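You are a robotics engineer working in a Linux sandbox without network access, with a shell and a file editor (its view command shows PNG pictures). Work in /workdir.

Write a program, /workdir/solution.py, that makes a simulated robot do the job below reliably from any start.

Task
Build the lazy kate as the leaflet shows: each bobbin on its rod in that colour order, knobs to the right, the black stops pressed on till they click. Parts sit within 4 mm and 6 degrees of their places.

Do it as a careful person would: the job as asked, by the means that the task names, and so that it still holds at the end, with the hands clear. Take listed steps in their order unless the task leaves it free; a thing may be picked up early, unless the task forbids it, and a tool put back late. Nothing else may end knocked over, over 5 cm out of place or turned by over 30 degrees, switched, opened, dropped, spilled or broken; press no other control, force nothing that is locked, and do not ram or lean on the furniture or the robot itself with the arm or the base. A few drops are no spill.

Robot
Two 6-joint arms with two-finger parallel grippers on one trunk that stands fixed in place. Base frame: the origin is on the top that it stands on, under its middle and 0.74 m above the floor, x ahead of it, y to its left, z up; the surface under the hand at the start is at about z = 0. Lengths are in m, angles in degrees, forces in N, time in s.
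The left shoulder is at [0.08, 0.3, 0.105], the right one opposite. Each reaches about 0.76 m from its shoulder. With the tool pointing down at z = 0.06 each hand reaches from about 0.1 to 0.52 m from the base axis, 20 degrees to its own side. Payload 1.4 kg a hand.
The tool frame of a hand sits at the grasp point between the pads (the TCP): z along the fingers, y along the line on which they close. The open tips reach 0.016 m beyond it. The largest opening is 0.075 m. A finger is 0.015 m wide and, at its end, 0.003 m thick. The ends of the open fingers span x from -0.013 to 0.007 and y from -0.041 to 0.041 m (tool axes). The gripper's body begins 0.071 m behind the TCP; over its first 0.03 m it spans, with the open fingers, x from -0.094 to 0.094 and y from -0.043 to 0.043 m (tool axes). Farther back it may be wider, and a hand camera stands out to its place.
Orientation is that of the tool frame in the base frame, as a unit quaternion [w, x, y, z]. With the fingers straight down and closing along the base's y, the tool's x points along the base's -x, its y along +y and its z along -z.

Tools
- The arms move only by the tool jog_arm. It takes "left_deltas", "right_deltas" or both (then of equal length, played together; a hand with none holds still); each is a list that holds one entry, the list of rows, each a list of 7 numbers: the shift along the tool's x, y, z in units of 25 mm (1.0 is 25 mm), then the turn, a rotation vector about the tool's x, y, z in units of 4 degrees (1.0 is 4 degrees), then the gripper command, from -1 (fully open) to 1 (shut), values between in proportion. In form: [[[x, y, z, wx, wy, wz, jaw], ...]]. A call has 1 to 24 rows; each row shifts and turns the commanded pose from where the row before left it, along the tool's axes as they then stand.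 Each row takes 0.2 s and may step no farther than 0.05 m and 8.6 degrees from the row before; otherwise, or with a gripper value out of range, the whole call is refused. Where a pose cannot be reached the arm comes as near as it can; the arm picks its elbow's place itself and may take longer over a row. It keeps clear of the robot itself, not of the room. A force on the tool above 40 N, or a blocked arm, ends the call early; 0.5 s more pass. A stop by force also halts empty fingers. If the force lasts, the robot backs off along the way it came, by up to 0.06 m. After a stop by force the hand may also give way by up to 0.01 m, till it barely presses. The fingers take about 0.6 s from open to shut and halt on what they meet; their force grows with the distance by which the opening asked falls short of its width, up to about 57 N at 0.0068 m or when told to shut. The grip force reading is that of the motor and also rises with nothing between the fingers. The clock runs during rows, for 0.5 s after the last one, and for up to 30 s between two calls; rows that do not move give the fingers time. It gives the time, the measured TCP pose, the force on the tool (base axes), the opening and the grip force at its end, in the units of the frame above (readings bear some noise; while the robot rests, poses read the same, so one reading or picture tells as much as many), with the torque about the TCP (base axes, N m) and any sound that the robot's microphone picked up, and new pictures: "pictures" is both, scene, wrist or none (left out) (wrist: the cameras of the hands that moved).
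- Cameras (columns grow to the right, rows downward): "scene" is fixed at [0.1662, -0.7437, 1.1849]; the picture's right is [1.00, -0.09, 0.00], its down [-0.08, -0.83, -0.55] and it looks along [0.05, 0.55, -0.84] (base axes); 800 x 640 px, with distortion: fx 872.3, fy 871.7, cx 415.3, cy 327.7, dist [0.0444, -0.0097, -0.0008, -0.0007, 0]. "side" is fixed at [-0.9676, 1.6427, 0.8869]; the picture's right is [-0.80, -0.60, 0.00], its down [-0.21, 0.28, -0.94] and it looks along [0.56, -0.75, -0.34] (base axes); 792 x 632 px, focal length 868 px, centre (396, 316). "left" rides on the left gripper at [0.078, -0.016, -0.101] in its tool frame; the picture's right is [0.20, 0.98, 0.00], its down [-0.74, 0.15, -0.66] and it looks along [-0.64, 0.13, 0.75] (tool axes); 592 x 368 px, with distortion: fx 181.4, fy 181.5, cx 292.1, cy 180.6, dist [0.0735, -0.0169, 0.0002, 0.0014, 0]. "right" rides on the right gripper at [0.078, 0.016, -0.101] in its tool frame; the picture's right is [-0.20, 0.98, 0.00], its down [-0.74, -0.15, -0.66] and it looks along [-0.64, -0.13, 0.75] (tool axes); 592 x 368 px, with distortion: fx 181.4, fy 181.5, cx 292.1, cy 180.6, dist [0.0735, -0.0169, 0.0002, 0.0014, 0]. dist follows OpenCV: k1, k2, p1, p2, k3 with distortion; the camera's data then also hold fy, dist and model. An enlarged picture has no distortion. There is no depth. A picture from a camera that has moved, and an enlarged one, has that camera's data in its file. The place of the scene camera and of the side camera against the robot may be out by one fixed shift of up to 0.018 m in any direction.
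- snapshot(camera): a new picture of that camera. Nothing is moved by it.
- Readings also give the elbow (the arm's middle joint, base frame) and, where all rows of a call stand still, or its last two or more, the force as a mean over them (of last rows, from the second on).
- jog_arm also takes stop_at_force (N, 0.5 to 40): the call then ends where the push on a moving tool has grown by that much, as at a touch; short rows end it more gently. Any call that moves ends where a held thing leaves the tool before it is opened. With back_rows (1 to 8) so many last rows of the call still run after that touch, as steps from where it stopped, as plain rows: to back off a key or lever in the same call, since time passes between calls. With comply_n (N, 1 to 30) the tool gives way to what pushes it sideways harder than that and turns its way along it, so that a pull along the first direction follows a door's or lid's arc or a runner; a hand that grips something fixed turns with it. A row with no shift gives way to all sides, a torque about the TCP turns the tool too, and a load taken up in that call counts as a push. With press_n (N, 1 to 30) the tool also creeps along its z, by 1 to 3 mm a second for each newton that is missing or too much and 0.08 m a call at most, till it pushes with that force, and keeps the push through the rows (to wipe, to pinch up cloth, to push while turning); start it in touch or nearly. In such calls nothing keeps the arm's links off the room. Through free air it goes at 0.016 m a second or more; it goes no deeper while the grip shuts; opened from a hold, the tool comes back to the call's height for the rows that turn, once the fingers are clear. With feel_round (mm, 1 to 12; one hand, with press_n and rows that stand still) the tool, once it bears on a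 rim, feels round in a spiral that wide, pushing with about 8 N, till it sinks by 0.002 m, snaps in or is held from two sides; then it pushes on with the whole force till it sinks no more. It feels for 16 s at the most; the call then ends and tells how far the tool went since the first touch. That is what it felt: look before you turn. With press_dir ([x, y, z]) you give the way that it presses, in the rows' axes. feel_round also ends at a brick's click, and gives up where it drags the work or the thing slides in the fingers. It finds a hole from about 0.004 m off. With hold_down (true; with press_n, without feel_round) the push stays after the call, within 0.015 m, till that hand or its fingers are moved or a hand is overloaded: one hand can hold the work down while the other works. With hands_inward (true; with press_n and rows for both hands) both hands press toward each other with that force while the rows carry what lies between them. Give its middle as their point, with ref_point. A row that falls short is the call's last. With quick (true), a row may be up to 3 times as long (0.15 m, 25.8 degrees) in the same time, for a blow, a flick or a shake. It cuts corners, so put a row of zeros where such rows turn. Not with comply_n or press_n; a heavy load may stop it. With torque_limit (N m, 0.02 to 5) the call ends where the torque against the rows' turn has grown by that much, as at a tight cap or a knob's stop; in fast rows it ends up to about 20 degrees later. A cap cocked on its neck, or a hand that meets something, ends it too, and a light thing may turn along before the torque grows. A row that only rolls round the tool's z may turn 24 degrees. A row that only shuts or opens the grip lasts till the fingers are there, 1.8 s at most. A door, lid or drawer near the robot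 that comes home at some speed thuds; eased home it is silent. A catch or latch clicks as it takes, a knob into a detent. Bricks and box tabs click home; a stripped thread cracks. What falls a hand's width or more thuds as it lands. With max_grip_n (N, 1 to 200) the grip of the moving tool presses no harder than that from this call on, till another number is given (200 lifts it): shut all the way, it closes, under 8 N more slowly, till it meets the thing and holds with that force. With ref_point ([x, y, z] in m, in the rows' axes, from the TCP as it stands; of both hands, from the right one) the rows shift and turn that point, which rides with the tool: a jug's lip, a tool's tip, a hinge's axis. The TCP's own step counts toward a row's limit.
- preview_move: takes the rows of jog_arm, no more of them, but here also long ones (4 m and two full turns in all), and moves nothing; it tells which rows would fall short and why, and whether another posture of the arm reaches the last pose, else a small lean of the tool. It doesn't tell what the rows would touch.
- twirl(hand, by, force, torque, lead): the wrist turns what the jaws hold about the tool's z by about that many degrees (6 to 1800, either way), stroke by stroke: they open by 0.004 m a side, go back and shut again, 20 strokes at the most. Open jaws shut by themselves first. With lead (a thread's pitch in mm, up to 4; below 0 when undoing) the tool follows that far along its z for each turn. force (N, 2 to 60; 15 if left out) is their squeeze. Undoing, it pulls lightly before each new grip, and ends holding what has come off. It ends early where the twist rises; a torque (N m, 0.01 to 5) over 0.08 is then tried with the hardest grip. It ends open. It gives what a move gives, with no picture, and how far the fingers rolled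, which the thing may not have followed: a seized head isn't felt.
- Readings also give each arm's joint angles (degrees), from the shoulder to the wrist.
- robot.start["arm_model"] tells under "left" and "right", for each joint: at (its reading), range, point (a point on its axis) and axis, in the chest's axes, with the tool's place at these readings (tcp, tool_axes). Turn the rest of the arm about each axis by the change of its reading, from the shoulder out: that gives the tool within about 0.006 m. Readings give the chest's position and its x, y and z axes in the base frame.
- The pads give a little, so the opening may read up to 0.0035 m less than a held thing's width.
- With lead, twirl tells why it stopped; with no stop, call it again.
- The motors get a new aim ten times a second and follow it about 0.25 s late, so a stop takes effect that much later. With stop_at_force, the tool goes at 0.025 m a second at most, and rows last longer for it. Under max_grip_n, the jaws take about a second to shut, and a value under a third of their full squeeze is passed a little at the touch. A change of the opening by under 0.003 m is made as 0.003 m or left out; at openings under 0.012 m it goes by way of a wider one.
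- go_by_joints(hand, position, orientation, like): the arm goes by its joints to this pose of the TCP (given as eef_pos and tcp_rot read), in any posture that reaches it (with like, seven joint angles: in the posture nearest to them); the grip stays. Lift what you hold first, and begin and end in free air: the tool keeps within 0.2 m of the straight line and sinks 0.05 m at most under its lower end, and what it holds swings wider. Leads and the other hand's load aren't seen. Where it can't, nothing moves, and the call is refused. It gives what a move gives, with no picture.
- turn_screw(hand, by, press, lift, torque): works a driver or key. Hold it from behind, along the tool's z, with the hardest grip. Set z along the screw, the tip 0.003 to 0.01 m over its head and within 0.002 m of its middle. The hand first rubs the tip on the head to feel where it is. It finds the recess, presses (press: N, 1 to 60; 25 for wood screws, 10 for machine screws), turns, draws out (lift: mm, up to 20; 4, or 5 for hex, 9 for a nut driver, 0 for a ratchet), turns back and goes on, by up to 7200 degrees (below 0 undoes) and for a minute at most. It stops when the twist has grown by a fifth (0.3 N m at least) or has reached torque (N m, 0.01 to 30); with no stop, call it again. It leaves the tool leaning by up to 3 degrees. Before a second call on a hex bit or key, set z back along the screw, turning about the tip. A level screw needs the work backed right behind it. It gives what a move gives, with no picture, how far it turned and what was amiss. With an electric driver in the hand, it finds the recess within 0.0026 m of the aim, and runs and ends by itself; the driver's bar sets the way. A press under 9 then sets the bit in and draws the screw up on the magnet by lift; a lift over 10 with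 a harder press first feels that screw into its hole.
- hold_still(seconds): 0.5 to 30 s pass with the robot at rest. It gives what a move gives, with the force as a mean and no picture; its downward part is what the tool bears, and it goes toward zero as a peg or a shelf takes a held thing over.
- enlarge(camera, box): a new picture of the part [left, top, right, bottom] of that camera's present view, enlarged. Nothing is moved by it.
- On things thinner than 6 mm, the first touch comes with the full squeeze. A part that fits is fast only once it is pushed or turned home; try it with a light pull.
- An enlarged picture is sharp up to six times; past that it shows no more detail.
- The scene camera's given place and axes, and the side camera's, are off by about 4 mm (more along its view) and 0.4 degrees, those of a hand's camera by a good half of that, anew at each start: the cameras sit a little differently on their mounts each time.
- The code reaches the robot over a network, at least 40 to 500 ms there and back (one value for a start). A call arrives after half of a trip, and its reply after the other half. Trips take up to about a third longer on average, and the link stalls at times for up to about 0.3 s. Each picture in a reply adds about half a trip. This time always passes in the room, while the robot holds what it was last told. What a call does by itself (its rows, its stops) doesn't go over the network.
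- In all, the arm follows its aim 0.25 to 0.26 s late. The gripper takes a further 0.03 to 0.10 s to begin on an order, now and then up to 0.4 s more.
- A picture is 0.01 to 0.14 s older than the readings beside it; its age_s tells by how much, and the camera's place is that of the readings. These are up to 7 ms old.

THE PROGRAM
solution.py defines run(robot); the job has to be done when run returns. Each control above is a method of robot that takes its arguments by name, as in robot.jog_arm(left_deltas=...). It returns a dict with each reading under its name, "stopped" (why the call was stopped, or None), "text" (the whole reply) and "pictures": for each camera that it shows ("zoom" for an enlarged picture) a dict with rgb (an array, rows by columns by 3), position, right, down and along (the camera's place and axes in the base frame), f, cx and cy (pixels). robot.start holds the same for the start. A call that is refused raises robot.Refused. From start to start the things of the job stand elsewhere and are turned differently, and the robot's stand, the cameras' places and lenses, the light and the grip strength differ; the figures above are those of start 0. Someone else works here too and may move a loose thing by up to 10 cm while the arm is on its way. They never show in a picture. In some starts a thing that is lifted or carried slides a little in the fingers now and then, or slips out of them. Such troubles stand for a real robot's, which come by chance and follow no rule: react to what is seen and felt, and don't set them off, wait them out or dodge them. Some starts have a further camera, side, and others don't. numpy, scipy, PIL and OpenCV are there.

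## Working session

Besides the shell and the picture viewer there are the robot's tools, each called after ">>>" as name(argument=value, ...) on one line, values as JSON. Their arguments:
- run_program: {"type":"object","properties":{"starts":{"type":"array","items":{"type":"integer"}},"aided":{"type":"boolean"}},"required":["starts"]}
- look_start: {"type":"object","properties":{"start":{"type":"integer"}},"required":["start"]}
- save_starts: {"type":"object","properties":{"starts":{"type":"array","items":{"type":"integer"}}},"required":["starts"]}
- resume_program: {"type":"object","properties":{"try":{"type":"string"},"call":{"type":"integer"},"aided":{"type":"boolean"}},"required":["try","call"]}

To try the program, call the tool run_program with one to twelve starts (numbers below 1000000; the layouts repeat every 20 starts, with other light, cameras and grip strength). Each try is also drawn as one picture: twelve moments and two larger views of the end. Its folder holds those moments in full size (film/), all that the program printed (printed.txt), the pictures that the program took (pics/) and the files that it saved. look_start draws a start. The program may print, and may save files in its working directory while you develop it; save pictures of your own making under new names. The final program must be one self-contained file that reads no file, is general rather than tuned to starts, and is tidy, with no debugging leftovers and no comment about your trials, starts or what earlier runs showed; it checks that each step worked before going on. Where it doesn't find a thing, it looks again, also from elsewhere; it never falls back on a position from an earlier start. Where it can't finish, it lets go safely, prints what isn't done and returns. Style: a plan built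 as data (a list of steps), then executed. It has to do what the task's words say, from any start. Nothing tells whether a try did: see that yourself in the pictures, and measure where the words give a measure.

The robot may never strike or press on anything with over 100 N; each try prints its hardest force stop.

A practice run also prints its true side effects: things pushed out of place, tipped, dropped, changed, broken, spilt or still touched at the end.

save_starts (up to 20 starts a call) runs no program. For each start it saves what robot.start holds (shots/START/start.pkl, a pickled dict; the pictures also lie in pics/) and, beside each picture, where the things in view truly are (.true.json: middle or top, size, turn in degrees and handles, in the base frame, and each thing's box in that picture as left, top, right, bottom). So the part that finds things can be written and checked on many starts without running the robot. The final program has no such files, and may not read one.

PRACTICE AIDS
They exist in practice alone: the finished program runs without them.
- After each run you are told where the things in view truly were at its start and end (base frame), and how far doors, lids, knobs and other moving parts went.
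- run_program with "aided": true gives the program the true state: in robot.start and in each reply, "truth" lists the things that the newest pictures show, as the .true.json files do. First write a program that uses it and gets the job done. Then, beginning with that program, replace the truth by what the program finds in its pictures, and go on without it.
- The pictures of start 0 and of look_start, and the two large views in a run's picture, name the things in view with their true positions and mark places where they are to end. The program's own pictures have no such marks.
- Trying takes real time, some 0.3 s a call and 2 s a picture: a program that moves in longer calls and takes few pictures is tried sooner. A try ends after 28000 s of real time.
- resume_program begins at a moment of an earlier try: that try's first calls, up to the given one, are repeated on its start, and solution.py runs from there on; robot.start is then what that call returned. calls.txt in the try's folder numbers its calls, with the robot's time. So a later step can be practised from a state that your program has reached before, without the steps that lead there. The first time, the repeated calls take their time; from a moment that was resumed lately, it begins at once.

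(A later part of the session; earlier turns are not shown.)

```bash
cd /workdir && cat src/g_handling.py src/f_kit.py
```

```text
# ---------------------------------------------------------------- finding and handling the parts

class Handler(Rig):
    def __init__(self, robot):
        super().__init__(robot)
        self.tray = self.world.add(Node("tray", shift(330, 0, 0), tray_shape()), spread(0, 0))
        self.world.add(Scenery("surroundings", np.eye(4), surroundings_shape(), self.tray))
        self.parts = {name: self.world.add(Part(name, *entry, self.tray), spread(0, 0)) for name, entry in KIT.items()}
        self.base = self.parts["base"]
        for part in self.parts.values():
            part.base = self.base
        self.things = [self.tray, *self.parts.values()]
        self.views, self.support = [], Support()

    def on_base(self, *points):
        return apply(self.base.T, np.array(points) * MM)

    def around(self, x, y, z, size):
        """The corners of a box on the base."""
        return self.on_base(*((x, y, z) + SIGNS * size / 2))

    def stir_base(self, mm):
        self.world.loosen(self.base, spread((mm, mm, 0), (0, 0, mm / 2)))

    def look(self, *shots, fingers=False):
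        """Take pictures and correct the world by them; the base may have been pushed, and a held part may have slid."""
        self.views = [self.picture(*shot) for shot in shots]
        self.support = self.world.fit(self.views, self.things + self.hands * fingers)
        self.refit(self.base, spread((5, 5, 0), (0, 0, 2.5)), enough=0.5)
        for hand in self.hands:
            if hand.held:
                part, slide = hand.held, spread((5, 0.3, 5), (0.5, 4, 0.5))
                self.refit(part, slide, hand.T)
                self.refit(part, slide, hand.T, 0.55, [shift(z=-drop) @ hand.T @ turn(Y, swing) @ part.local
                                                       for drop, swing in SLIDES])

    def refit(self, part, deviation, frame=None, enough=0.75, guesses=None):
        """Where the last pictures bear a part out poorly, try whether it fits them clearly better nearby."""
        if not self.support.share(part) < enough:
            return False
        best = kept = self.world.memento()
        needed = self.support.score(part, 0.3) + 3
        for guess in guesses or [part.T]:
            part.local = inv(part.parent.T) @ guess
            self.world.loosen(part, deviation, frame)
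            support = self.world.fit(self.views, [part])
            if support.score(part) > needed and support.share(part) > 0.4:
                log("REFIT", part.name, self.support.counts[part], support.counts[part], tw(inv(kept[0][self.world.nodes.index(part)]) @ part.local))
                best, needed, self.support.counts[part] = self.world.memento(), support.score(part), support.counts[part]
            self.world.restore(kept)
        self.world.restore(best)
        return best is not kept

    def check(self, *parts, mm=3.2, degrees=4):
        """Make sure, by the last pictures, that these parts are in their seats."""
        for part in parts:
            self.refit(part, spread(4, 3))
            miss = np.abs(part.miss())
            log("check", part.name, part.miss(), self.support.counts[part])
            if np.any(miss[:3] > mm) or miss[3:].max() > degrees or self.support.share(part, max) < 0.25:
                raise Setback(f"the {part.name} isn't seen in its place")

    def rating(self, hand, poses, ignore=(), opening=None, room=4):
        """How far inside the joints' ranges and how free of other things the hand is at these poses."""
        slack = min(hand.slack(T) for T in poses)
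        if slack < 2:
            return slack - 100
        free = min(self.clearance(hand, T, ignore, opening, room) for T in poses)
        return min(slack, 12) + 6 * (free - room)

    def choose(self, hand, poses):
        """The first of these poses that suits the hand, or else the least bad."""
        return max(enumerate(poses), key=lambda pair: self.rating(hand, [pair[1]], room=14) - 0.3 * pair[0])[1]

    def watch_from(self, hand, places, points, work):
        """Send the free hand to the place, of these on the base, that best shows the points while the other is at `work`."""
        def merit(rank):
            with hand.supposed_at(poses[rank]):
                view = 25 * self.in_sight(hand.camera, points) + self.elbow_room()
            return self.rating(hand, [poses[rank]], room=12) + view - 0.3 * rank

        hand.asked_opening = 5
        poses = [hand.feasible(self.base.T @ place, 5) for place in places]
        with (self.left if hand is self.right else self.right).supposed_at(work):
            best = max(range(len(poses)), key=merit)
        if np.any(np.greater(gap(hand.T, poses[best]), (8, 4))):
            self.travel(hand, poses[best])

    def lookouts(self, hand, middle):
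        """Views of the place round a point: the scene camera's, then the hand's from either side above it."""
        yield self.picture(self.scene, middle, 2)
        for aside in (70, -70):
            with suppress(Unreachable):
                self.travel(hand, self.choose(hand, [pose((*middle[:2], 0)) @ shift(-lean * 2, aside, 135) @ aim(0, 0, lean)
                                                     for lean in (15, 25, 5, 35)]))
            yield self.picture(hand.camera)

    def whereabouts(self, hand, part):
        """Suppose the part, in turn, where it was last known and at the free places where pictures show its like."""
        yield
        parent, last = part.parent, part.T
        starts = [part.resting(floor) for floor in (MAT_TOP, MAT_TOP + 20)]
        starts.append(pose((*last[:2, 3], part.cradle[2, 3]), starts[0][:3, :3]))
        yaws = np.arange(0, 360 if part.kind in (ROD, STOP) else 180, 6 if part.kind in (ROD, BOARD) else 15)
        for view in self.lookouts(hand, last[:3, 3]):
            found = []
            for start in starts:
                part.local = inv(part.parent.T) @ start
                found += self.world.only(self.tray, part).search(view, [part], 150, 3, yaws, 12)
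            places = []
            for _, T in sorted(found, key=lambda pair: -pair[0]):
                if len(places) < 2 and self.fits_in(part, T) and all(gap(T, other)[0] > 15 for other in places):
                    places.append(T)
            log("search", part.name, view.camera.name, [(T[:3, 3] / MM, np.arctan2(-T[0, 1], T[1, 1]) / DEG) for T in places])
            for T in places:
                self.world.put(part, self.tray, inv(self.tray.T) @ T, spread((4, 4, 2), (2, 0.1, 4)))
                yield
            self.world.put(part, parent, inv(parent.T) @ last, spread(3, 3))

    def fits_in(self, part, T):
        """Whether the part at this pose would rest on something and not lie inside anything."""
        skin, middle = (min(thing.shape.distance(points, thing.T, 5 * MM) for thing in self.things if thing is not part) / MM
                        for points in (apply(T, part.shape.skin), apply(T, [part.shape.solids[0][1]])))
        return -4.5 < skin < 2.7 and middle > 0

    def plan_grasp(self, hand, part, stations):
        """The grasp, and the part's turns for picking and placing it, that suit both ends of the way."""
        opening, start = part.kind.width + 14, part.upright()
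        ignore = [part, *self.hands, self.left.links, self.right.links]
        ends = [[self.base.T @ part.seat @ station for station in stations], [start, start @ shift(z=part.kind.headroom)]]
        best = (-np.inf,)
        for order, grasp in enumerate(part.kind.grasps):
            choice = []
            for frames, room in zip(ends, (2, 3)):
                top = (-np.inf,)
                for rank, symmetry in enumerate(part.kind.turns):
                    cost = np.linalg.norm(rotvec(symmetry)) / (20 * DEG)
                    if top[0] < 12 - cost:
                        poses = [frame @ symmetry @ grasp for frame in frames]
                        top = max(top, (self.rating(hand, poses, ignore, opening, room) - cost, rank))
                choice.append(top)
            score = choice[0][0] + choice[1][0] - order
            best = max(best, (score, order, choice[1][1], choice[0][1]))
            if score > 22 - order:
                break
        if best[0] < -60:
            raise Unreachable(f"the {part.name} can't be reached")
        return part.kind.grasps[best[1]], part.kind.turns[best[2]], part.kind.turns[best[3]]

    def approach(self, hand, part, stations):
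        """Bring the open fingers above the part, and tell whether it shows there."""
        part.grasp, picking, part.placing = self.plan_grasp(hand, part, stations)
        hand.asked_opening = part.kind.width + 14
        self.travel(hand, part.upright() @ picking @ shift(z=part.kind.headroom) @ part.grasp)
        self.world.loosen(part, spread((1, 1, 0.3), (0.3, 0.1, 1)))
        self.look((hand.camera,), (hand.camera, part.corners(6), 4))
        self.refit(part, spread((6, 6, 0.5), (0.5, 0.1, 6)))
        part.local = inv(part.parent.T) @ part.upright() @ picking
        log("approach", part.name, self.support.counts[part])
        return not self.support.share(part, max) < 0.45

    def grasp(self, hand, part, stations):
        """Find the part and shut the fingers on it."""
        for _ in self.whereabouts(hand, part):
            with suppress(Unreachable):
                if self.approach(hand, part, stations):
                    break
        else:
            raise Setback(f"the {part.name} isn't to be found within reach")
        if not part.lodged():
            part.lay = inv(self.tray.T) @ part.T
        self.move({hand: [part.T @ shift(z=height) @ part.grasp for height in (part.kind.headroom, 8, 1)]}, 8)
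        self.settle(hand, part.T @ part.grasp, 1.3, 1)
        self.grip(hand, 0)
        if not hand.grips(part):
            raise Setback(f"the fingers missed the {part.name}")
        self.world.hand_over(part, hand)
        self.world.loosen(part, spread(0.8, 1.2))
        hand.held = part

    def fetch(self, hand, part, stations):
        """Get the part well into the fingers and off its place; one that has slid far in them is taken anew."""
        if hand.held is part and part.round and part.askew():
            self.put_back(hand)
        if hand.held is part:
            return
        self.grasp(hand, part, stations)
        self.move({hand: [hand.feasible(shift(z=26) @ hand.T, 1)]}, 7)
        self.look((hand.camera, part.corners(12), 3))
        if not part.round and part.askew():
            self.put_back(hand)
            raise Setback(f"the {part.name} slid in the fingers")

    def put_back(self, hand):
        """Set the held part down where it was picked up."""
        part = hand.held
        poses = [self.tray.T @ part.lay @ symmetry @ inv(part.local) for symmetry in part.kind.turns]
        goal = hand.feasible(max(poses, key=lambda T: self.rating(hand, [shift(z=8) @ T, shift(z=30) @ T])
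                                 - gap(T, hand.T)[1] / 20), 2)
        if gap(hand.T, goal)[0] > 30:
            self.travel(hand, hand.feasible(shift(z=26) @ goal, 1))
        self.move({hand: [shift(z=1.5) @ goal]}, 4)
        self.settle(hand, shift(z=1) @ goal, 1.3, 1.5)
        self.release(hand, spread(0, 0))
        self.world.put(part, self.tray, part.lay, spread((1.5, 3, 0.5), (1, 0.1, 2)))

    def release(self, hand, deviation):
        """Open the fingers, leaving the part to the base, and draw them up off it."""
        part, hand.held = hand.held, None
        self.world.hand_over(part, self.base)
        self.world.loosen(part, deviation)
        away = shift(*(part.T[:3, 2] * part.kind.headroom)) @ hand.T
        self.grip(hand, part.kind.width + 12)
        self.move({hand: [hand.feasible(away, 1)]}, 10)

    def holding(self, part, offset=np.eye(4)):
        """The pose of the hand at which the part that it holds is offset so from its seat."""
        return self.base.T @ part.seat @ offset @ part.placing @ inv(part.local)

    def line_up(self, part, offset, shots, point=np.eye(4), mm=0.9, degrees=0.6):
        """Look and correct till a point of the held part is where it belongs at this offset from its seat."""
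        def miss():
            return np.array(gap(part.T @ point, self.holding(part, offset) @ part.local @ point))

        hand = part.parent
        for attempt in range(4):
            self.world.loosen(part, spread(0.15, 0.15))
            self.look(*shots())
            seen = miss()
            if part.round and part.askew() and seen[0] > 8:
                raise Setback(f"the {part.name} has slid in the fingers")
            self.settle(hand, self.holding(part, offset), mm, degrees, part.local @ point)
            log("line up", part.name, seen, miss(), self.support.counts[part])
            if np.all(seen < (4, 2.5)) and np.all(miss() < (1.5 * mm + 0.3 * attempt, 2 * degrees + 0.3 * attempt)):
                return
        raise Setback(f"the {part.name} couldn't be lined up")

    def bear_down(self, part, newtons):
        """Press the held part onto its seat, and ease off."""
        hand = part.parent
        self.move({hand: [hand.pushing(self.holding(part), -newtons * Z, part.T[:3, 3])] * 3}, 4)
        self.move({hand: [hand.T]}, 6)

    def recover(self):
        """After a setback: suppose what has left the fingers where it will have come to rest, and open them."""
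        for hand in self.hands:
            part = hand.held
            if part and not hand.grips(part):
                hand.held = None
                log("LOST", part.name, hand.T[:3, 3] / MM, part.lodged())
                self.world.hand_over(part, self.base)
                self.world.loosen(part, spread(2, 2))
                if not part.lodged():
                    fallen = inv(self.tray.T) @ part.resting(MAT_TOP)
                    self.world.put(part, self.tray, part.lay if gap(fallen, part.lay)[0] < 25 else fallen, spread((3, 3, 1), 2))
                self.grip(hand, part.kind.width + 14)
            elif not part and hand.asked_opening == 0:
                self.grip(hand, min(hand.opening + 14, FULL_OPENING))

    def let_go(self):
        """Leave each held part in its seat, or else where it was picked up."""
        for hand in self.hands:
            with suppress(*self.troubles):
                self.recover()
                if hand.held and not hand.held.lodged():
                    self.put_back(hand)
            with suppress(*self.troubles):
                if hand.held:
                    self.lower(hand)
                    self.release(hand, spread(2, 2))

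    def lower(self, hand):
        """Bring the held part straight down till it almost touches what is below it."""
        goal = hand.T
        while not hand.held.lodged() and self.clearance(hand, shift(z=-2) @ goal) > 0.5:
            goal = shift(z=-2) @ goal
        self.move({hand: [goal]}, 5)


# ---------------------------------------------------------------- the kit

def end_grasp(side, lean, room):
    """Fingertips round a knob or a stop, leaning away from the board that will be `room` from its middle."""
    sin, cos = np.sin(lean * DEG), np.cos(lean * DEG)
    height = 7 * sin + 16 * cos - 6
    edge = 5.2 * cos + 16 * sin + (19 - height - 5.2 * sin + 16 * cos) * np.tan(max(42 - lean, 0) * DEG)
    return shift(0, side * (edge + 2 - room), height) @ aim(-90 * side, -lean * side)


def blunt_grasp(lean):
    """Fingertips round a knob, with their straight edges towards the board."""
    sin, cos = np.sin(lean * DEG), np.cos(lean * DEG)
    return shift(0, 9 - 7 * cos - 16 * sin, 5.2 * sin + 16 * cos - 6) @ aim(-90, lean)


ROLLS = [turn(Y, angle) for angle in (0, -10, 10, -20, 20, -30, 30, -40, 40)]


@dataclass(eq=False)
class Kind:
    """A kind of part: its width in the jaws, how far above a grasp the fingers are clear of it,
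    the poses of the tool on it (best first) and the turns that leave it as it is."""
    width: float
    headroom: float
    grasps: list
    turns: list


BASE = Kind(0, 0, [], [np.eye(4)])
BOARD = Kind(12, 42, [shift(x, 0, 17) @ aim(0, 0, lean) for x, lean in ((-10, 15), (-20, 22), (-30, 28), (0, 5))], [np.eye(4), turn(Z, 180)])
BOBBIN = Kind(44, 52, [shift(y=7) @ aim(-90, lean) for lean in (-33, -26, -18, -10)],
              ROLLS + [turn(Z, 180) @ roll for roll in ROLLS])
ROD = Kind(22, 30, [end_grasp(-1, 25, 12), end_grasp(-1, 20, 12), blunt_grasp(24), blunt_grasp(18), end_grasp(-1, 15, 12),
                    blunt_grasp(30)], ROLLS)
STOP = Kind(22, 30, [end_grasp(1, lean, 9.6) for lean in (38, 45, 30, 24)], ROLLS)
POST = Kind(12, 62, [shift(z=36) @ aim(-90, lean) @ shift(-1, 0, -16) for lean in (-20, -28, -10, 0)],
            [np.eye(4), turn(Z, 180)])

# Slides in the fingers that are tried when a held part isn't seen where it was: millimetres down, degrees round.
SLIDES = [(0, -21), (0, -14), (0, -7), (0, 7), (0, 14), (0, 21), (10, 0), (20, 0)]

BOARD_Z = SLOT_FLOOR + 31
ROD_Z = BOARD_Z + HOLE_Z
KNOB_Y = -SLOT_Y - 6 - 12
STOP_Y = SLOT_Y + 6 + 10
FAR, MIDDLE, NEAR = SLOT_X + HOLE_PITCH, SLOT_X, SLOT_X - HOLE_PITCH


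def drawn(tip_y, x=0.0, z=0.0):
    """A rod against its seat when its tip is there, swivelled in the right board's hole."""
    hole, lever = shift(y=-SLOT_Y - KNOB_Y), max(tip_y + SLOT_Y, 50)
    return hole @ turn(X, z / lever / DEG) @ turn(Z, -x / lever / DEG) @ inv(hole) @ shift(y=tip_y - ROD_TIP - KNOB_Y)


# Each part: its kind and shape, its cradle (against the tray) and its seat (against the base).
KIT = {
    "base": (BASE, base_shape(), (0, 0, 18), (0, 0, 0)),
    "right board": (BOARD, board_shape(), (2, 335, 39), (SLOT_X, -SLOT_Y, BOARD_Z)),
    "left board": (BOARD, board_shape(), (2, 395, 39), (SLOT_X, SLOT_Y, BOARD_Z)),
    "teal bobbin": (BOBBIN, bobbin_shape("teal"), (6.6, 165, 34.4), (FAR, 0, ROD_Z)),
    "yellow bobbin": (BOBBIN, bobbin_shape("yellow"), (-83.4, 165, 34.4), (MIDDLE, 0, ROD_Z)),
    "red bobbin": (BOBBIN, bobbin_shape("red"), (96.6, 165, 34.4), (NEAR, 0, ROD_Z)),
    "far rod": (ROD, rod_shape(), (-72.8, -376.8, 26.8), (FAR, KNOB_Y, ROD_Z)),
    "middle rod": (ROD, rod_shape(), (2.2, -376.8, 26.8), (MIDDLE, KNOB_Y, ROD_Z)),
    "near rod": (ROD, rod_shape(), (77.2, -376.8, 26.8), (NEAR, KNOB_Y, ROD_Z)),
    "far stop": (STOP, stop_shape(), (14.2, 265.5, 18.5), (FAR, STOP_Y, ROD_Z)),
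    "middle stop": (STOP, stop_shape(), (-40.8, 265.5, 18.5), (MIDDLE, STOP_Y, ROD_Z)),
    "near stop": (STOP, stop_shape(), (-95.8, 265.5, 18.5), (NEAR, STOP_Y, ROD_Z)),
    "post": (POST, post_shape(), (92.2, 265.1, 10), (POST_X, 0, POST_FLOOR)),
}


class Part(Node):
    """A part of the kit. `lay` is where it was picked up, `grasp` the tool's pose on it, `placing` its turn in its seat."""

    def __init__(self, name, kind, shape, cradle, seat, tray):
        super().__init__(name, shift(*cradle), shape, tray)
        self.kind, self.seat = kind, shift(*seat)
        self.round, self.clicked = kind in (BOBBIN, ROD, STOP), False
        self.cradle = self.lay = self.local
        self.placing = self.grasp = np.eye(4)

    def upright(self):
        """Its pose, with no roll about the axis if it is round."""
        return level(self.T) if self.round else self.T

    def corners(self, margin=0):
        """The corners of a box round it, in the base frame."""
        low, high = self.shape.skin.min(0), self.shape.skin.max(0)
        return apply(self.T, (low + high) / 2 + SIGNS * ((high - low) / 2 + margin * MM))

    def resting(self, floor):
        """Its pose if it came to rest below where it is, on a floor that high above the table."""
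        heading = np.arctan2(-self.T[0, 1], self.T[1, 1])
        return pose((*self.T[:2, 3], floor * MM - self.shape.skin[:, 2].min()), rot(Z * heading))

    def askew(self):
        """Whether it has slid far from where the fingers took it."""
        return bool(np.any(np.greater(gap(inv(self.local), self.grasp), (12, 14))))

    def miss(self):
        """How far it is from its seat: millimetres and degrees, in the base's axes."""
        T = inv(self.base.T @ self.seat) @ self.T
        if self.round:
            T = level(T)
        return min((pose_twist(T @ symmetry) / spread(1, 1) for symmetry in self.kind.turns),
                   key=lambda twist: np.linalg.norm(twist[3:]))

    def tip(self):
        """A rod's tip: millimetres aside of its seat, to the left of the base's middle and above its seat."""
        return (apply(inv(self.base.T) @ self.T, ROD_TIP * MM * Y) - self.seat[:3, 3] * (1, 0, 1)) / MM

    def lodged(self):
        """Whether it is at its seat or, being a rod, in its hole in the right board."""
        if self.kind is not ROD:
            return np.linalg.norm(self.miss()[:3]) < 15
        hole = (inv(self.T) @ self.base.T @ self.seat @ shift(y=-SLOT_Y - KNOB_Y))[:3, 3] / MM
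        return np.hypot(hole[0], hole[2]) < 5 and self.tip()[1] > -SLOT_Y - 1.5
```

```bash
cd /workdir && cat src/d_vision.py src/e_arms.py
```

```text
# ---------------------------------------------------------------- what is where, and how surely

PIXEL_ORIGIN = -0.5
EDGE_NOISE = 1.2


class Node:
    """A rigid thing or a camera, placed against its parent. Its unknowns are a twist in its own axes."""
    size = 6

    def __init__(self, name, local, shape=None, parent=None):
        self.name, self.local, self.shape, self.parent = name, local, shape, parent
        self.slot = slice(0, 0)

    @property
    def T(self):
        return self.local if self.parent is None else self.parent.T @ self.local

    def basis(self):
        return np.eye(6)[:, :self.size]

    def nudge(self, step):
        self.local = self.local @ twist_pose(self.basis() @ step)

    def memento(self):
        return self.local

    def restore(self, memento):
        self.local = memento


class View:
    """A picture and the node of the camera that took it."""

    def __init__(self, picture, camera):
        self.camera, self.rgb = camera, picture["rgb"]
        self.focus = np.array([picture["f"], picture.get("fy", picture["f"])])
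        self.centre = np.array([picture["cx"], picture["cy"]]) + PIXEL_ORIGIN
        self.dist = picture.get("dist")
        self.extent = np.array(self.rgb.shape[1::-1])
        self.smooth = cv2.GaussianBlur(self.rgb.astype(np.float32), (0, 0), 0.6)

    def pixels(self, points):
        """Pixels of points that are given in the camera's frame."""
        p = points[..., :2] / np.maximum(points[..., 2:], 1e-3)
        if self.dist is not None:
            k1, k2, p1, p2, _ = self.dist
            x, y = p[..., 0], p[..., 1]
            r2 = np.minimum(x * x + y * y, 3.5)
            gain = 1 + k1 * r2 + k2 * r2 * r2
            p = np.stack([x * gain + 2 * p1 * x * y + p2 * (r2 + 2 * x * x),
                          y * gain + 2 * p2 * x * y + p1 * (r2 + 2 * y * y)], -1)
        return p * self.focus + self.centre

    def inside(self, uv, margin):
        return np.all((uv > margin) & (uv < self.extent - 1 - margin), -1)

    def colours(self, uv, image=None):
        uv = uv.astype(np.float32)
        return cv2.remap(self.smooth if image is None else image, uv[..., 0], uv[..., 1], cv2.INTER_LINEAR,
                         borderMode=cv2.BORDER_REPLICATE)


def camera_pose(picture):
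    return pose(picture["position"], square(np.array([picture["right"], picture["down"], picture["along"]]).T))


def edge_odds(step, expected, known):
    """Log odds that a step of tone is the expected edge rather than a plain face or another edge."""
    def density(centre, width):
        return np.exp(-0.5 * np.sum(((step - centre) / width) ** 2, -1)) / np.prod(width, -1)

    chroma = np.linalg.norm(expected[..., 1:], axis=-1, keepdims=True)
    width = np.concatenate([0.35 + 0.2 * np.abs(expected[..., :1]) + 0.1 * chroma,
                            0.07 + 0.15 * chroma + 0.15 * np.abs(expected[..., 1:])], -1)
    any_edge = density(0, np.array([0.7, 0.3, 0.3]))
    plain = density(0, np.array([0.06, 0.035, 0.035]))
    this_edge = np.where(known, density(0.85 * expected, width), any_edge)
    return np.clip(np.log((0.9 * this_edge + 0.1 * any_edge + 1e-9) / (0.3 * plain + 0.7 * any_edge + 1e-9)) + 1, -2, 4)


class Marks:
    """Points on the edges that a view should show, with the step of tone to expect across each."""

    def __init__(self, world, view, things, spacing, reach):
        self.view, self.things = view, things
        camera = view.camera.T
        rows = []
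        for index, thing in enumerate(things):
            T = inv(camera) @ thing.T
            outline = thing.shape.outline(inv(T)[:3, 3])
            points = apply(T, outline[:, :3])
            uv = view.pixels(points)
            seen = (points[:, 2] > 0.015) & view.inside(uv, 3)
            outline, points, uv = outline[seen], points[seen], uv[seen]
            along, hollow, vague = (view.pixels(points + outline[:, k:k + 3] @ T[:3, :3].T) - uv for k in (3, 6, 9))
            travelled = np.cumsum(np.linalg.norm(along, axis=1)) // spacing
            pick = np.flatnonzero(np.diff(travelled, prepend=0))
            normal = unit(along)[:, ::-1] * [1, -1]
            rows.append(np.c_[np.full(len(uv), index), outline[:, :3], points, uv, normal,
                              np.sign(np.sum(hollow * normal, 1)), np.sum(vague * normal, 1)][pick])
        rows = np.vstack(rows)
        points, normal = rows[:, 4:7], rows[:, 9:11]
        aside = np.c_[normal, np.zeros(len(rows))] * points[:, 2:] * reach / view.focus[0]
        rays = unit(np.vstack([points, points + aside, points - aside])) @ camera[:3, :3].T
        core, look, owner, screened = (a.reshape(3, len(rows), *a.shape[1:]) for a in world.cast(camera[:3, 3], rays))
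        own = np.array([world.nodes.index(t) for t in things])[rows[:, 0].astype(int)]
        for side, sign in ((1, 1), (2, -1)):
            look[side, (rows[:, 11] == sign) & (owner[side] == own), 0] -= 0.75
        distance = np.linalg.norm(points, axis=1)
        keep = (core[0] > distance - 0.1 * MM) & np.all(screened > distance, 0)
        expected = (look[1] - look[2])[keep]
        self.known = ~np.isnan(expected[:, 0])
        self.expected = np.nan_to_num(expected)
        self.owner, self.local = rows[keep, 0].astype(int), rows[keep, 1:4]
        self.normal, self.vague = normal[keep], rows[keep, 12]

    def __len__(self):
        return len(self.owner)

    def linearise(self, world):
        """The marks' pixels, and how they move with the world's unknowns."""
        to_camera = inv(self.view.camera.T)
        own_motion = world.motion(self.view.camera)
        uv, jacobian = np.zeros((len(self), 2)), np.zeros((len(self), 2, world.count))
        for index, thing in enumerate(self.things):
            mine = self.owner == index
            points = apply(to_camera @ thing.T, self.local[mine])
            uv[mine] = self.view.pixels(points)
            by_shift = np.stack([self.view.pixels(points + 1e-5 * axis) - uv[mine] for axis in (X, Y, Z)], -1) / 1e-5
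            by_twist = np.concatenate([by_shift, np.cross(points[:, None], by_shift)], -1)
            jacobian[mine] = by_twist @ (adjoint(to_camera) @ (world.motion(thing) - own_motion))
        return uv, jacobian

    def odds(self, uv, reach, image=None):
        """Edge odds with the marks at these pixels (marks by trials by 2)."""
        aside = reach * self.normal[:, None]
        step = tone(self.view.colours(uv + aside, image)) - tone(self.view.colours(uv - aside, image))
        return np.where(self.view.inside(uv, 1), edge_odds(step, self.expected[:, None], self.known[:, None, None][..., 0]), -0.5)

    def candidates(self, uv, span, count=4):
        """The clearest edges along each mark's normal: their offsets in pixels and their odds."""
        offsets = np.arange(-span - 2.5, span + 2.6, 0.5)
        track = uv[:, None] + offsets[:, None] * self.normal[:, None]
        tangent = (self.normal[:, ::-1] * [-1, 1])[:, None]
        profile = sum(self.view.colours(track + k * tangent) for k in (-1.5, 0, 1.5)) / 3
        slope = np.linalg.norm(profile[:, 6:-2] - profile[:, 2:-6], axis=-1)
        tones = tone(profile)
        odds = edge_odds(tones[:, 8:] - tones[:, :-8], self.expected[:, None], self.known[:, None])[:, 1:-1]
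        before, here, after = slope[:, :-2], slope[:, 1:-1], slope[:, 2:]
        odds[(here <= before) | (here < after) | (here < 4) | ~self.view.inside(track[:, 5:-5], 2)] = -np.inf
        best = np.argsort(-odds, 1)[:, :count]
        place = offsets[5:-5] + 0.25 * (before - after) / np.minimum(before - 2 * here + after, -1e-6)
        return np.take_along_axis(place, best, 1), np.take_along_axis(odds, best, 1)


class Support:
    """How many of each thing's marks lay on fitting edges, view by view."""

    def __init__(self, marks=(), fitting=()):
        self.counts = defaultdict(list)
        for m, fits in zip(marks, fitting):
            for index, thing in enumerate(m.things):
                self.counts[thing].append((int(np.sum(fits[m.owner == index])), int(np.sum(m.owner == index))))

    def share(self, thing, pick=min):
        """The share of fitting marks in the worst (or best) of the views that show the thing well; nan if none does."""
        least = max([15] + [0.25 * total for _, total in self.counts[thing]])
        return pick((found / total for found, total in self.counts[thing] if total >= least), default=np.nan)

    def score(self, thing, toll=0.4):
        return sum(found - toll * total for found, total in self.counts[thing])


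class World:
    """All nodes with one joint covariance, corrected by fitting edges to pictures (an iterated Kalman filter)."""

    def __init__(self):
        self.nodes, self.count, self.cov = [], 0, np.zeros((0, 0))
        self.random = np.random.default_rng(0)

    def add(self, node, deviation=()):
        node.slot = slice(self.count, self.count + node.size)
        self.nodes.append(node)
        self.count += node.size
        self.cov = np.pad(self.cov, (0, node.size))
        self.loosen(node, deviation)
        return node

    def only(self, *nodes):
        """A world to search in that holds nothing but these nodes."""
        bare = World()
        bare.nodes = list(nodes)
        return bare

    def loosen(self, node, deviation, frame=None):
        """Grow less sure of the node; the deviations are along its own axes or those of another frame."""
        root = np.diag(deviation) if frame is None else adjoint(inv(node.T) @ frame) * deviation
        self.cov[node.slot, node.slot] += root @ root.T

    def motion(self, node):
        """The node's twist in the base frame per unit of each unknown."""
        result = np.zeros((6, self.count))
        while node is not None:
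            result[:, node.slot] = adjoint(node.T) @ node.basis()
            node = node.parent
        return result

    def hand_over(self, node, parent):
        """Let the node ride with another parent from now on."""
        change = np.eye(self.count)
        change[node.slot] = adjoint(inv(node.T)) @ (self.motion(node) - self.motion(parent))
        node.local = node.T if parent is None else inv(parent.T) @ node.T
        node.parent = parent
        self.cov = change @ self.cov @ change.T

    def put(self, node, parent, local, deviation):
        """Forget where the node was thought to be, and place it anew."""
        node.parent, node.local = parent, local
        self.cov[node.slot], self.cov[:, node.slot] = 0, 0
        self.loosen(node, deviation)

    def cast(self, eye, rays):
        """Per ray: distance to the first core, tone and node of the first face, distance to the first screen."""
        depth, core, screened = np.full((3, len(rays)), np.inf)
        look, owner = np.full((len(rays), 3), np.nan), np.full(len(rays), -1)
        for index, node in enumerate(self.nodes):
            if node.shape is None:
                continue
            T = node.T
            for near, entry, deep, face, material in node.shape.hits(apply(inv(T), eye), rays @ T[:3, :3]):
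                if material == SCREEN:
                    screened[near] = np.minimum(screened[near], entry)
                    continue
                core[near] = np.minimum(core[near], deep)
                first = entry < depth[near]
                depth[near[first]], owner[near[first]] = entry[first], index
                shade = 0.4 * (face[first] @ T[2, :3] - 1)
                look[near[first]] = tone(COLOURS[material]) + shade[:, None] * X
        return core, look, owner, screened

    def memento(self):
        return [node.memento() for node in self.nodes], self.cov.copy()

    def restore(self, memento):
        for node, kept in zip(self.nodes, memento[0]):
            node.restore(kept)
        self.cov = memento[1].copy()

    def fit(self, views, things):
        """Correct all unknowns so that the edges of these things lie on those in the views, and tell how well they do."""
        values, vectors = np.linalg.eigh(self.cov)
        root = (vectors * np.sqrt(np.maximum(values, 0)))[:, values > 1e-13]
        start = self.memento()

        def move_to(state):
            self.restore(start)
            step = root @ state
            for node in self.nodes:
                if node.size:
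                    node.nudge(step[node.slot])

        def sight(spacing, reach):
            marks = [m for m in (Marks(self, view, things, spacing, reach) for view in views) if len(m)]
            return [(m, uv, jacobian @ root) for m in marks for uv, jacobian in [m.linearise(self)]]

        state, covariance = np.zeros(root.shape[1]), np.eye(root.shape[1])
        support, sights = Support(), sight(7, 3)
        blur = np.percentile(np.concatenate([np.linalg.norm(J, axis=(1, 2)) for _, _, J in sights]), 80) if sights else 0
        while blur > 2.5:
            reach = float(np.clip(blur / 2.5, 2.5, 9))
            sights = sight(max(9, 2 * reach), reach)
            if sights:
                state, covariance = self._gather(sights, state, covariance, reach)
                move_to(state)
            blur = 0 if reach < 4 else 1.2 * reach
        for widths in ((3, 2.2, 1.6, 1.2, 1), (1.4, 1, 0.8, 0.6, 0.6)):
            sights = sight(6, 2)
            if sights:
                state, covariance, fitting = self._settle(sights, state, widths)
                support = Support([m for m, _, _ in sights], fitting)
                move_to(state)
        self.cov = root @ covariance @ root.T
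        self.surprise, self.sights = np.linalg.norm(state), sights  # dev
        return support

    def search(self, view, things, reach, step, yaws, count):
        """The likeliest places of things that moved together on the table, as poses of the first of them."""
        first, kept, found = things[0], things[0].local, []
        image = cv2.GaussianBlur(view.smooth, (0, 0), 1.2)
        ticks = np.arange(-reach, reach + 1, step) * MM
        offsets = np.stack(np.meshgrid(ticks, ticks, [0]), -1).reshape(-1, 3)
        to_camera, start = inv(view.camera.T), first.T
        for yaw in yaws:
            turned = pose(start[:3, 3], turn(Z, yaw)[:3, :3] @ start[:3, :3])
            first.local = kept @ inv(start) @ turned
            marks = Marks(self, view, things, 9, 3)
            if len(marks):
                points = np.vstack([apply(things[i].T, p) for i, p in zip(marks.owner, marks.local)])
                score = np.concatenate([marks.odds(view.pixels(apply(to_camera, points[:, None] + part)), 3, image).sum(0)
                                        for part in np.array_split(offsets, len(offsets) // 1000 + 1)])
                grid = score.reshape(len(ticks), -1).astype(np.float32)
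                peaks = np.flatnonzero(grid == cv2.dilate(grid, np.ones((5, 5))))
                found += [(score[i], pose(offsets[i]) @ turned) for i in peaks[np.argsort(-score[peaks])[:count]]]
        first.local = kept
        return sorted(found, key=lambda pair: -pair[0])[:count]
< truncated lines 309-357 >
...* DEG
STIFFNESS = np.array([290, 290, 290, 13.5, 13.5, 13.5])  # N m per radian
PLAY = spread(1.0, 0.35)
FULL_OPENING = 75


class Hand(Node):
    """A gripper. Its unknowns are the offsets of the six joint readings and a play that changes as it moves."""
    size = 12

    def __init__(self, side, start):
        super().__init__(side, np.eye(4))
        model, chest = start["arm_model"][side], pose(start["chest position"], np.transpose(start["chest axes"]))
        self.zero, self.limits = np.radians(model["at"])[JOINTS], np.radians(model["range"])[JOINTS]
        self.pivots = apply(chest, np.array(model["point"])[JOINTS])
        self.axes = unit(np.array(model["axis"])[JOINTS]) @ chest[:3, :3].T
        self.home = chest @ pose(model["tcp"], square(np.transpose(model["tool_axes"])))
        self.errors = np.zeros(12)
        self.read(start)
        self.command, self.asked_opening, self.held = self.reading, FULL_OPENING, None
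        self.mount = inv(self.reading) @ camera_pose(start["pictures"][side])

    def chain(self, joints):
        """The tool's pose, its twist per joint and the joints' places."""
        R, t, axes, pivots = np.eye(3), np.zeros(3), [], []
        for axis, pivot, angle in zip(self.axes, self.pivots, joints - self.zero):
            axes.append(R @ axis)
            pivots.append(R @ pivot + t)
            R = R @ rot(axis * angle)
            t = pivots[-1] - R @ pivot
        T = pose(t, R) @ self.home
        return T, np.c_[np.cross(axes, T[:3, 3] - pivots) @ T[:3, :3], axes @ T[:3, :3]].T, np.array(pivots)

    def solve(self, T):
        """The joint readings at which the tool truly has this pose, or None."""
        joints = self.zero.copy()
        joints[0] = np.arctan2(*(T[1::-1, 3] - self.pivots[0, 1::-1]))
        for _ in range(50):
            now, jacobian, _ = self.chain(joints)
            miss = pose_twist(inv(now) @ T)
            if np.abs(miss).max() < 1e-4:
                return joints - self.errors[:6]
            step = np.linalg.solve(jacobian.T @ jacobian + 1e-5 * np.eye(6), jacobian.T @ miss)
            joints += step * min(1, 0.5 / np.abs(step).max())
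        return None

    def nearest(self, T, slack=3):
        """Joint readings within their ranges that put the tool at this place, turned as nearly as can be."""
        low, high = (self.limits + np.array([slack, -slack]) * DEG).T
        joints, weights = self.solve(T), np.repeat([1, 0.01], 3)
        if joints is not None and np.all((low <= joints) & (joints <= high)):
            return joints
        joints = np.clip(self.zero if joints is None else joints, low, high)
        for _ in range(30):
            now, jacobian, _ = self.chain(joints + self.errors[:6])
            jacobian, miss = weights[:, None] * jacobian, weights * pose_twist(inv(now) @ T)
            free = np.ones(6, bool)
            for _ in range(3):
                step = np.linalg.solve((jacobian * free).T @ (jacobian * free) + 2e-5 * np.eye(6), miss @ jacobian * free)
                free &= ~((joints <= low) & (step < 0) | (joints >= high) & (step > 0))
            joints = np.clip(joints + step * min(1, 0.3 / (np.abs(step).max() + 1e-9)), low, high)
        return joints

    def tool(self, joints):
        """The tool's true pose at these joint readings."""
        return self.chain(joints + self.errors[:6])[0]

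    def feasible(self, T, slack=3):
        return self.tool(self.nearest(T, slack))

    def pushing(self, T, force, point):
        """The pose to ask of the soft joints so that the tool stays at T while it pushes so at a point."""
        joints = self.nearest(T, 0)
        now, jacobian, _ = self.chain(joints + self.errors[:6])
        wrench = np.r_[force @ T[:3, :3], np.cross(point - T[:3, 3], force) @ T[:3, :3]]
        return T @ inv(now) @ self.tool(joints + wrench @ jacobian / STIFFNESS)

    def slack(self, T):
        """Degrees left to the nearest joint limit at this pose."""
        joints = self.solve(T)
        return -90 if joints is None else np.min([joints - self.limits[:, 0], self.limits[:, 1] - joints]) / DEG

    def error(self, joints):
        """The true pose of the tool as seen from the pose that is read."""
        return inv(self.chain(joints)[0]) @ self.chain(joints + self.errors[:6])[0] @ twist_pose(self.errors[6:])

    def reading_at(self, T):
        joints = self.solve(T)
        return T @ inv(self.error(self.joints if joints is None else joints))

    def presumed_command(self):
        """What the joints are aiming at after a call that fell short, as the force tells."""
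        if np.linalg.norm(self.force) < 10:
            return self.reading
        return self.reading_at(self.pushing(self.T, -self.force, self.T[:3, 3]))

    @contextmanager
    def supposed_at(self, T):
        """Within this block the world has the arm at another pose."""
        kept = self.local, self.shape, self.links.shape
        self.local, self.links.shape = T, link_shape(self.chain(self.nearest(T, 0))[2])
        self.shape = self.shape if self.held else gripper_shape(self.asked_opening)
        yield
        self.local, self.shape, self.links.shape = kept

    def grips(self, part):
        return -5 < self.opening - part.kind.width < 2

    def read(self, reply):
        w, *xyz = reply[self.name + "_tcp_rot"]
        self.reading = pose(reply[self.name + "_eef_pos"], Rotation.from_quat([*xyz, w]).as_matrix())
        self.joints = np.radians(reply[self.name + "_joint angles"])[JOINTS]
        self.force = np.array(reply[self.name + "_force"])
        self.opening = reply[self.name + "_grip_width"] / MM
        self.shape = gripper_shape(round(self.opening, 1))
        self.twists = np.c_[self.chain(self.joints + self.errors[:6])[1], np.eye(6)]
        self.restore(self.errors)

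    def basis(self):
        return self.twists

    def nudge(self, step):
        self.restore(self.errors + step)

    def memento(self):
        return self.errors

    def restore(self, memento):
        self.errors = memento
        self.local = self.reading @ self.error(self.joints)


class Setback(Exception):
    """Something didn't go as planned; the step is to be tried again."""


class Unreachable(Setback):
    """A motion couldn't be planned; nothing has moved."""


class Scenery(Node):
    """Something that is only in the way."""
    size = 0


class Rig:
    """The robot's motions and cameras, which keep the world model up to date."""

    def __init__(self, robot):
        self.robot, self.world = robot, World()
        self.troubles = Setback, robot.Refused, np.linalg.LinAlgError
        self.left, self.right = self.hands = [Hand(side, robot.start) for side in ("left", "right")]
        for hand in self.hands:
            self.world.add(hand, np.r_[JOINT_DOUBT, PLAY])
            hand.camera = self.world.add(Node(hand.name, hand.mount, parent=hand), spread(2, 0.25))
            hand.links = self.world.add(Scenery("links", np.eye(4), link_shape(hand.chain(hand.joints)[2])))
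        self.scene = self.world.add(Node("scene", camera_pose(robot.start["pictures"]["scene"])), spread(7, 0.4))
        self.lenses = {camera: View(robot.start["pictures"][camera.name], camera)
                       for camera in (self.scene, self.left.camera, self.right.camera)}

    def call(self, tool, **arguments):
        reply = getattr(self.robot, tool)(**arguments)
        for hand in self.hands:
            if hand.held and re.search("heard:.*(snap|click)", reply["text"]):
                hand.held.clicked = True
            joints = hand.joints
            hand.read(reply)
            keep = np.r_[np.ones(6), np.full(6, np.exp(-np.linalg.norm(hand.joints - joints) / (50 * DEG)))]
            hand.restore(hand.errors * keep)
            self.world.cov[hand.slot] *= keep[:, None]
            self.world.cov[:, hand.slot] *= keep
            self.world.loosen(hand, np.r_[np.zeros(6), PLAY * np.sqrt(1.01 - keep[-1] ** 2)])
            hand.links.shape = link_shape(hand.chain(hand.joints)[2])
        return reply

    def play(self, tracks):
        """Send each hand along its list of commanded poses; tells whether all of them were within reach."""
        count = max(map(len, tracks.values()))
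        for first in range(0, count, 24):
            pieces = {hand: [hand.command] + [track[min(k, len(track) - 1)] for k in range(first, min(first + 24, count))]
                      for hand, track in tracks.items()}
            rows = {hand.name + "_deltas": [[[*(pose_twist(inv(A) @ B) / spread(25, 4)).tolist(),
                                              1 - 2 * hand.asked_opening / FULL_OPENING]
                                             for A, B in zip(piece, piece[1:])]] for hand, piece in pieces.items()}
            reply = self.call("jog_arm", **rows)
            short = [hand for hand in pieces if reply["stopped"] or f"{hand.name} hand out of reach" in reply["text"]]
            for hand, piece in pieces.items():
                hand.command = hand.presumed_command() if hand in short else piece[-1]
            if reply["stopped"]:
                raise Setback(reply["stopped"])
            for hand in self.hands:
                if hand.held and not hand.grips(hand.held):
                    raise Setback(f"the {hand.held.name} slipped from the fingers")
            if short:
                return False
        return True

    def move(self, paths, speed=25):
        """Move the hands through true poses, by at most `speed` millimetres a row."""
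        return self.play({hand: glide([hand.command] + [hand.reading_at(T) for T in path], speed, min(speed / 3, 8))
                          for hand, path in paths.items()})

    def nudge(self, hand, goals, speed):
        """As `move`, but reckoned from where the hand has come to rest, so that its lag is kept out."""
        lag = hand.command @ inv(hand.reading)
        self.play({hand: glide([hand.command] + [lag @ hand.reading_at(T) for T in goals], speed, speed / 2)})

    def settle(self, hand, goal, mm=1.0, degrees=0.6, point=np.eye(4)):
        """Work a point that rides with the hand towards its goal against the joints' friction; ease off if it is held up."""
        command, first = hand.command, gap(hand.T @ point, goal @ point)[0]
        for _ in range(4):
            miss = gap(hand.T @ point, goal @ point)
            if miss[0] < mm and miss[1] < degrees:
                return
            share = np.clip(1 - 1 / max(miss[0], 1), 0.55, 1)
            self.play({hand: glide([hand.command, hand.command @ inv(hand.T) @ blend(hand.T, goal, share)], 4, 2)})
        if gap(hand.T @ point, goal @ point)[0] > max(2 * mm, 0.7 * first):
            self.play({hand: glide([hand.command, command], 4, 2)})

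    def grip(self, hand, opening):
        hand.asked_opening = opening
        self.play({hand: [hand.command] * 2})

    def clearance(self, hand, T, ignore=(), opening=None, limit=14):
        """Millimetres between the hand at this pose, with what it holds, and all else."""
        points = apply(T, gripper_shape(round(hand.opening if opening is None else opening)).skin)
        if hand.held:
            points = np.vstack([points, apply(T @ hand.held.local, hand.held.shape.skin)])
        room = min(limit * MM, points[:, 2].min())
        for node in self.world.nodes:
            if node.shape is not None and node not in (hand, hand.links, hand.held, *ignore):
                room = node.shape.distance(points, node.T, room)
        return room / MM

    def elbow_room(self):
        """Millimetres between either gripper and the other arm, up to what the robot wants."""
        return min(other.links.shape.distance(apply(hand.T, hand.shape.skin), np.eye(4), 35 * MM)
                   for hand, other in (self.hands, self.hands[::-1])) / MM

    def in_sight(self, camera, points):
        """The share of these points that a camera sees."""
        lens, eye, local = self.lenses[camera], camera.T[:3, 3], apply(inv(camera.T), points)
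        core, _, _, screened = self.world.cast(eye, unit(points - eye))
        free = np.minimum(core, screened) > np.linalg.norm(local, axis=1) - MM
        return np.mean(free & (local[:, 2] > 0) & lens.inside(lens.pixels(local), 25))

    def route(self, hand, goal):
        """Poses that take the hand up, across by its joints and down to the goal, clear of all that is in the way."""
        opening = hand.opening if hand.held else max(hand.opening, hand.asked_opening)
        if hand.slack(goal) < 0:
            raise Unreachable(f"the {hand.name} hand can't reach its goal")
        rooms = [self.clearance(hand, T, opening=opening) - 3 for T in (hand.T, goal)]
        for margin in (10, 4, -5):
            for height in np.arange(max(hand.T[2, 3], goal[2, 3]), 0.26, 0.012):
                first, last = (hand.nearest(pose((*T[:2, 3], height), T[:3, :3])) for T in (hand.T, goal))
                count = int(max(np.abs(last - first).max() / (6 * DEG), gap(hand.tool(first), hand.tool(last))[0] / 22)) + 1
                across = [hand.tool(joints) for joints in np.linspace(first, last, count + 1)]
                up, down = glide([hand.T, across[0]], 22, 6)[:-1], glide([across[-1], goal], 22, 6)
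                legs = (across, margin), (up, min(margin, rooms[0])), (down, min(margin, rooms[1]))
                if all(self.clearance(hand, T, opening=opening) >= room for leg, room in legs for T in leg):
                    return [hand.feasible(T, 1) for T in up] + across + [hand.feasible(T, 1) for T in down[:-1]] + [goal]
        raise Unreachable(f"the {hand.name} hand has no free way")

    def travel(self, hand, goal):
        for _ in range(2):
            self.move({hand: self.route(hand, goal)}, 28)
            if np.any(np.greater(gap(hand.reading, hand.command), (6, 2.5))):
                hand.command = hand.reading
            if np.all(np.less(gap(hand.T, goal), (7, 3))):
                return
        raise Setback(f"the {hand.name} hand didn't get to its goal")

    def picture(self, camera, points=None, zoom=1.0):
        """A view from a camera, enlarged round these points by `zoom` at the most."""
        lens = self.lenses[camera]
        if points is None:
            picture = self.robot.snapshot(camera=camera.name)["pictures"][camera.name]
        else:
            uv = np.clip(lens.pixels(apply(inv(camera.T), np.atleast_2d(points))), 0, lens.extent)
            half = lens.extent / 2 * np.clip(np.max(1.1 * np.ptp(uv, axis=0) / lens.extent), 1 / zoom, 1)
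            middle = np.clip((uv.min(0) + uv.max(0)) / 2, half, lens.extent - half)
            box = np.r_[middle - half, middle + half].tolist()
            picture = self.robot.enlarge(camera=camera.name, box=box)["pictures"]["zoom"]
        if camera.parent is not None:
            hand = camera.parent
            hand.reading = camera_pose(picture) @ inv(hand.mount)
            hand.restore(hand.errors)
        return View(picture, camera)
```

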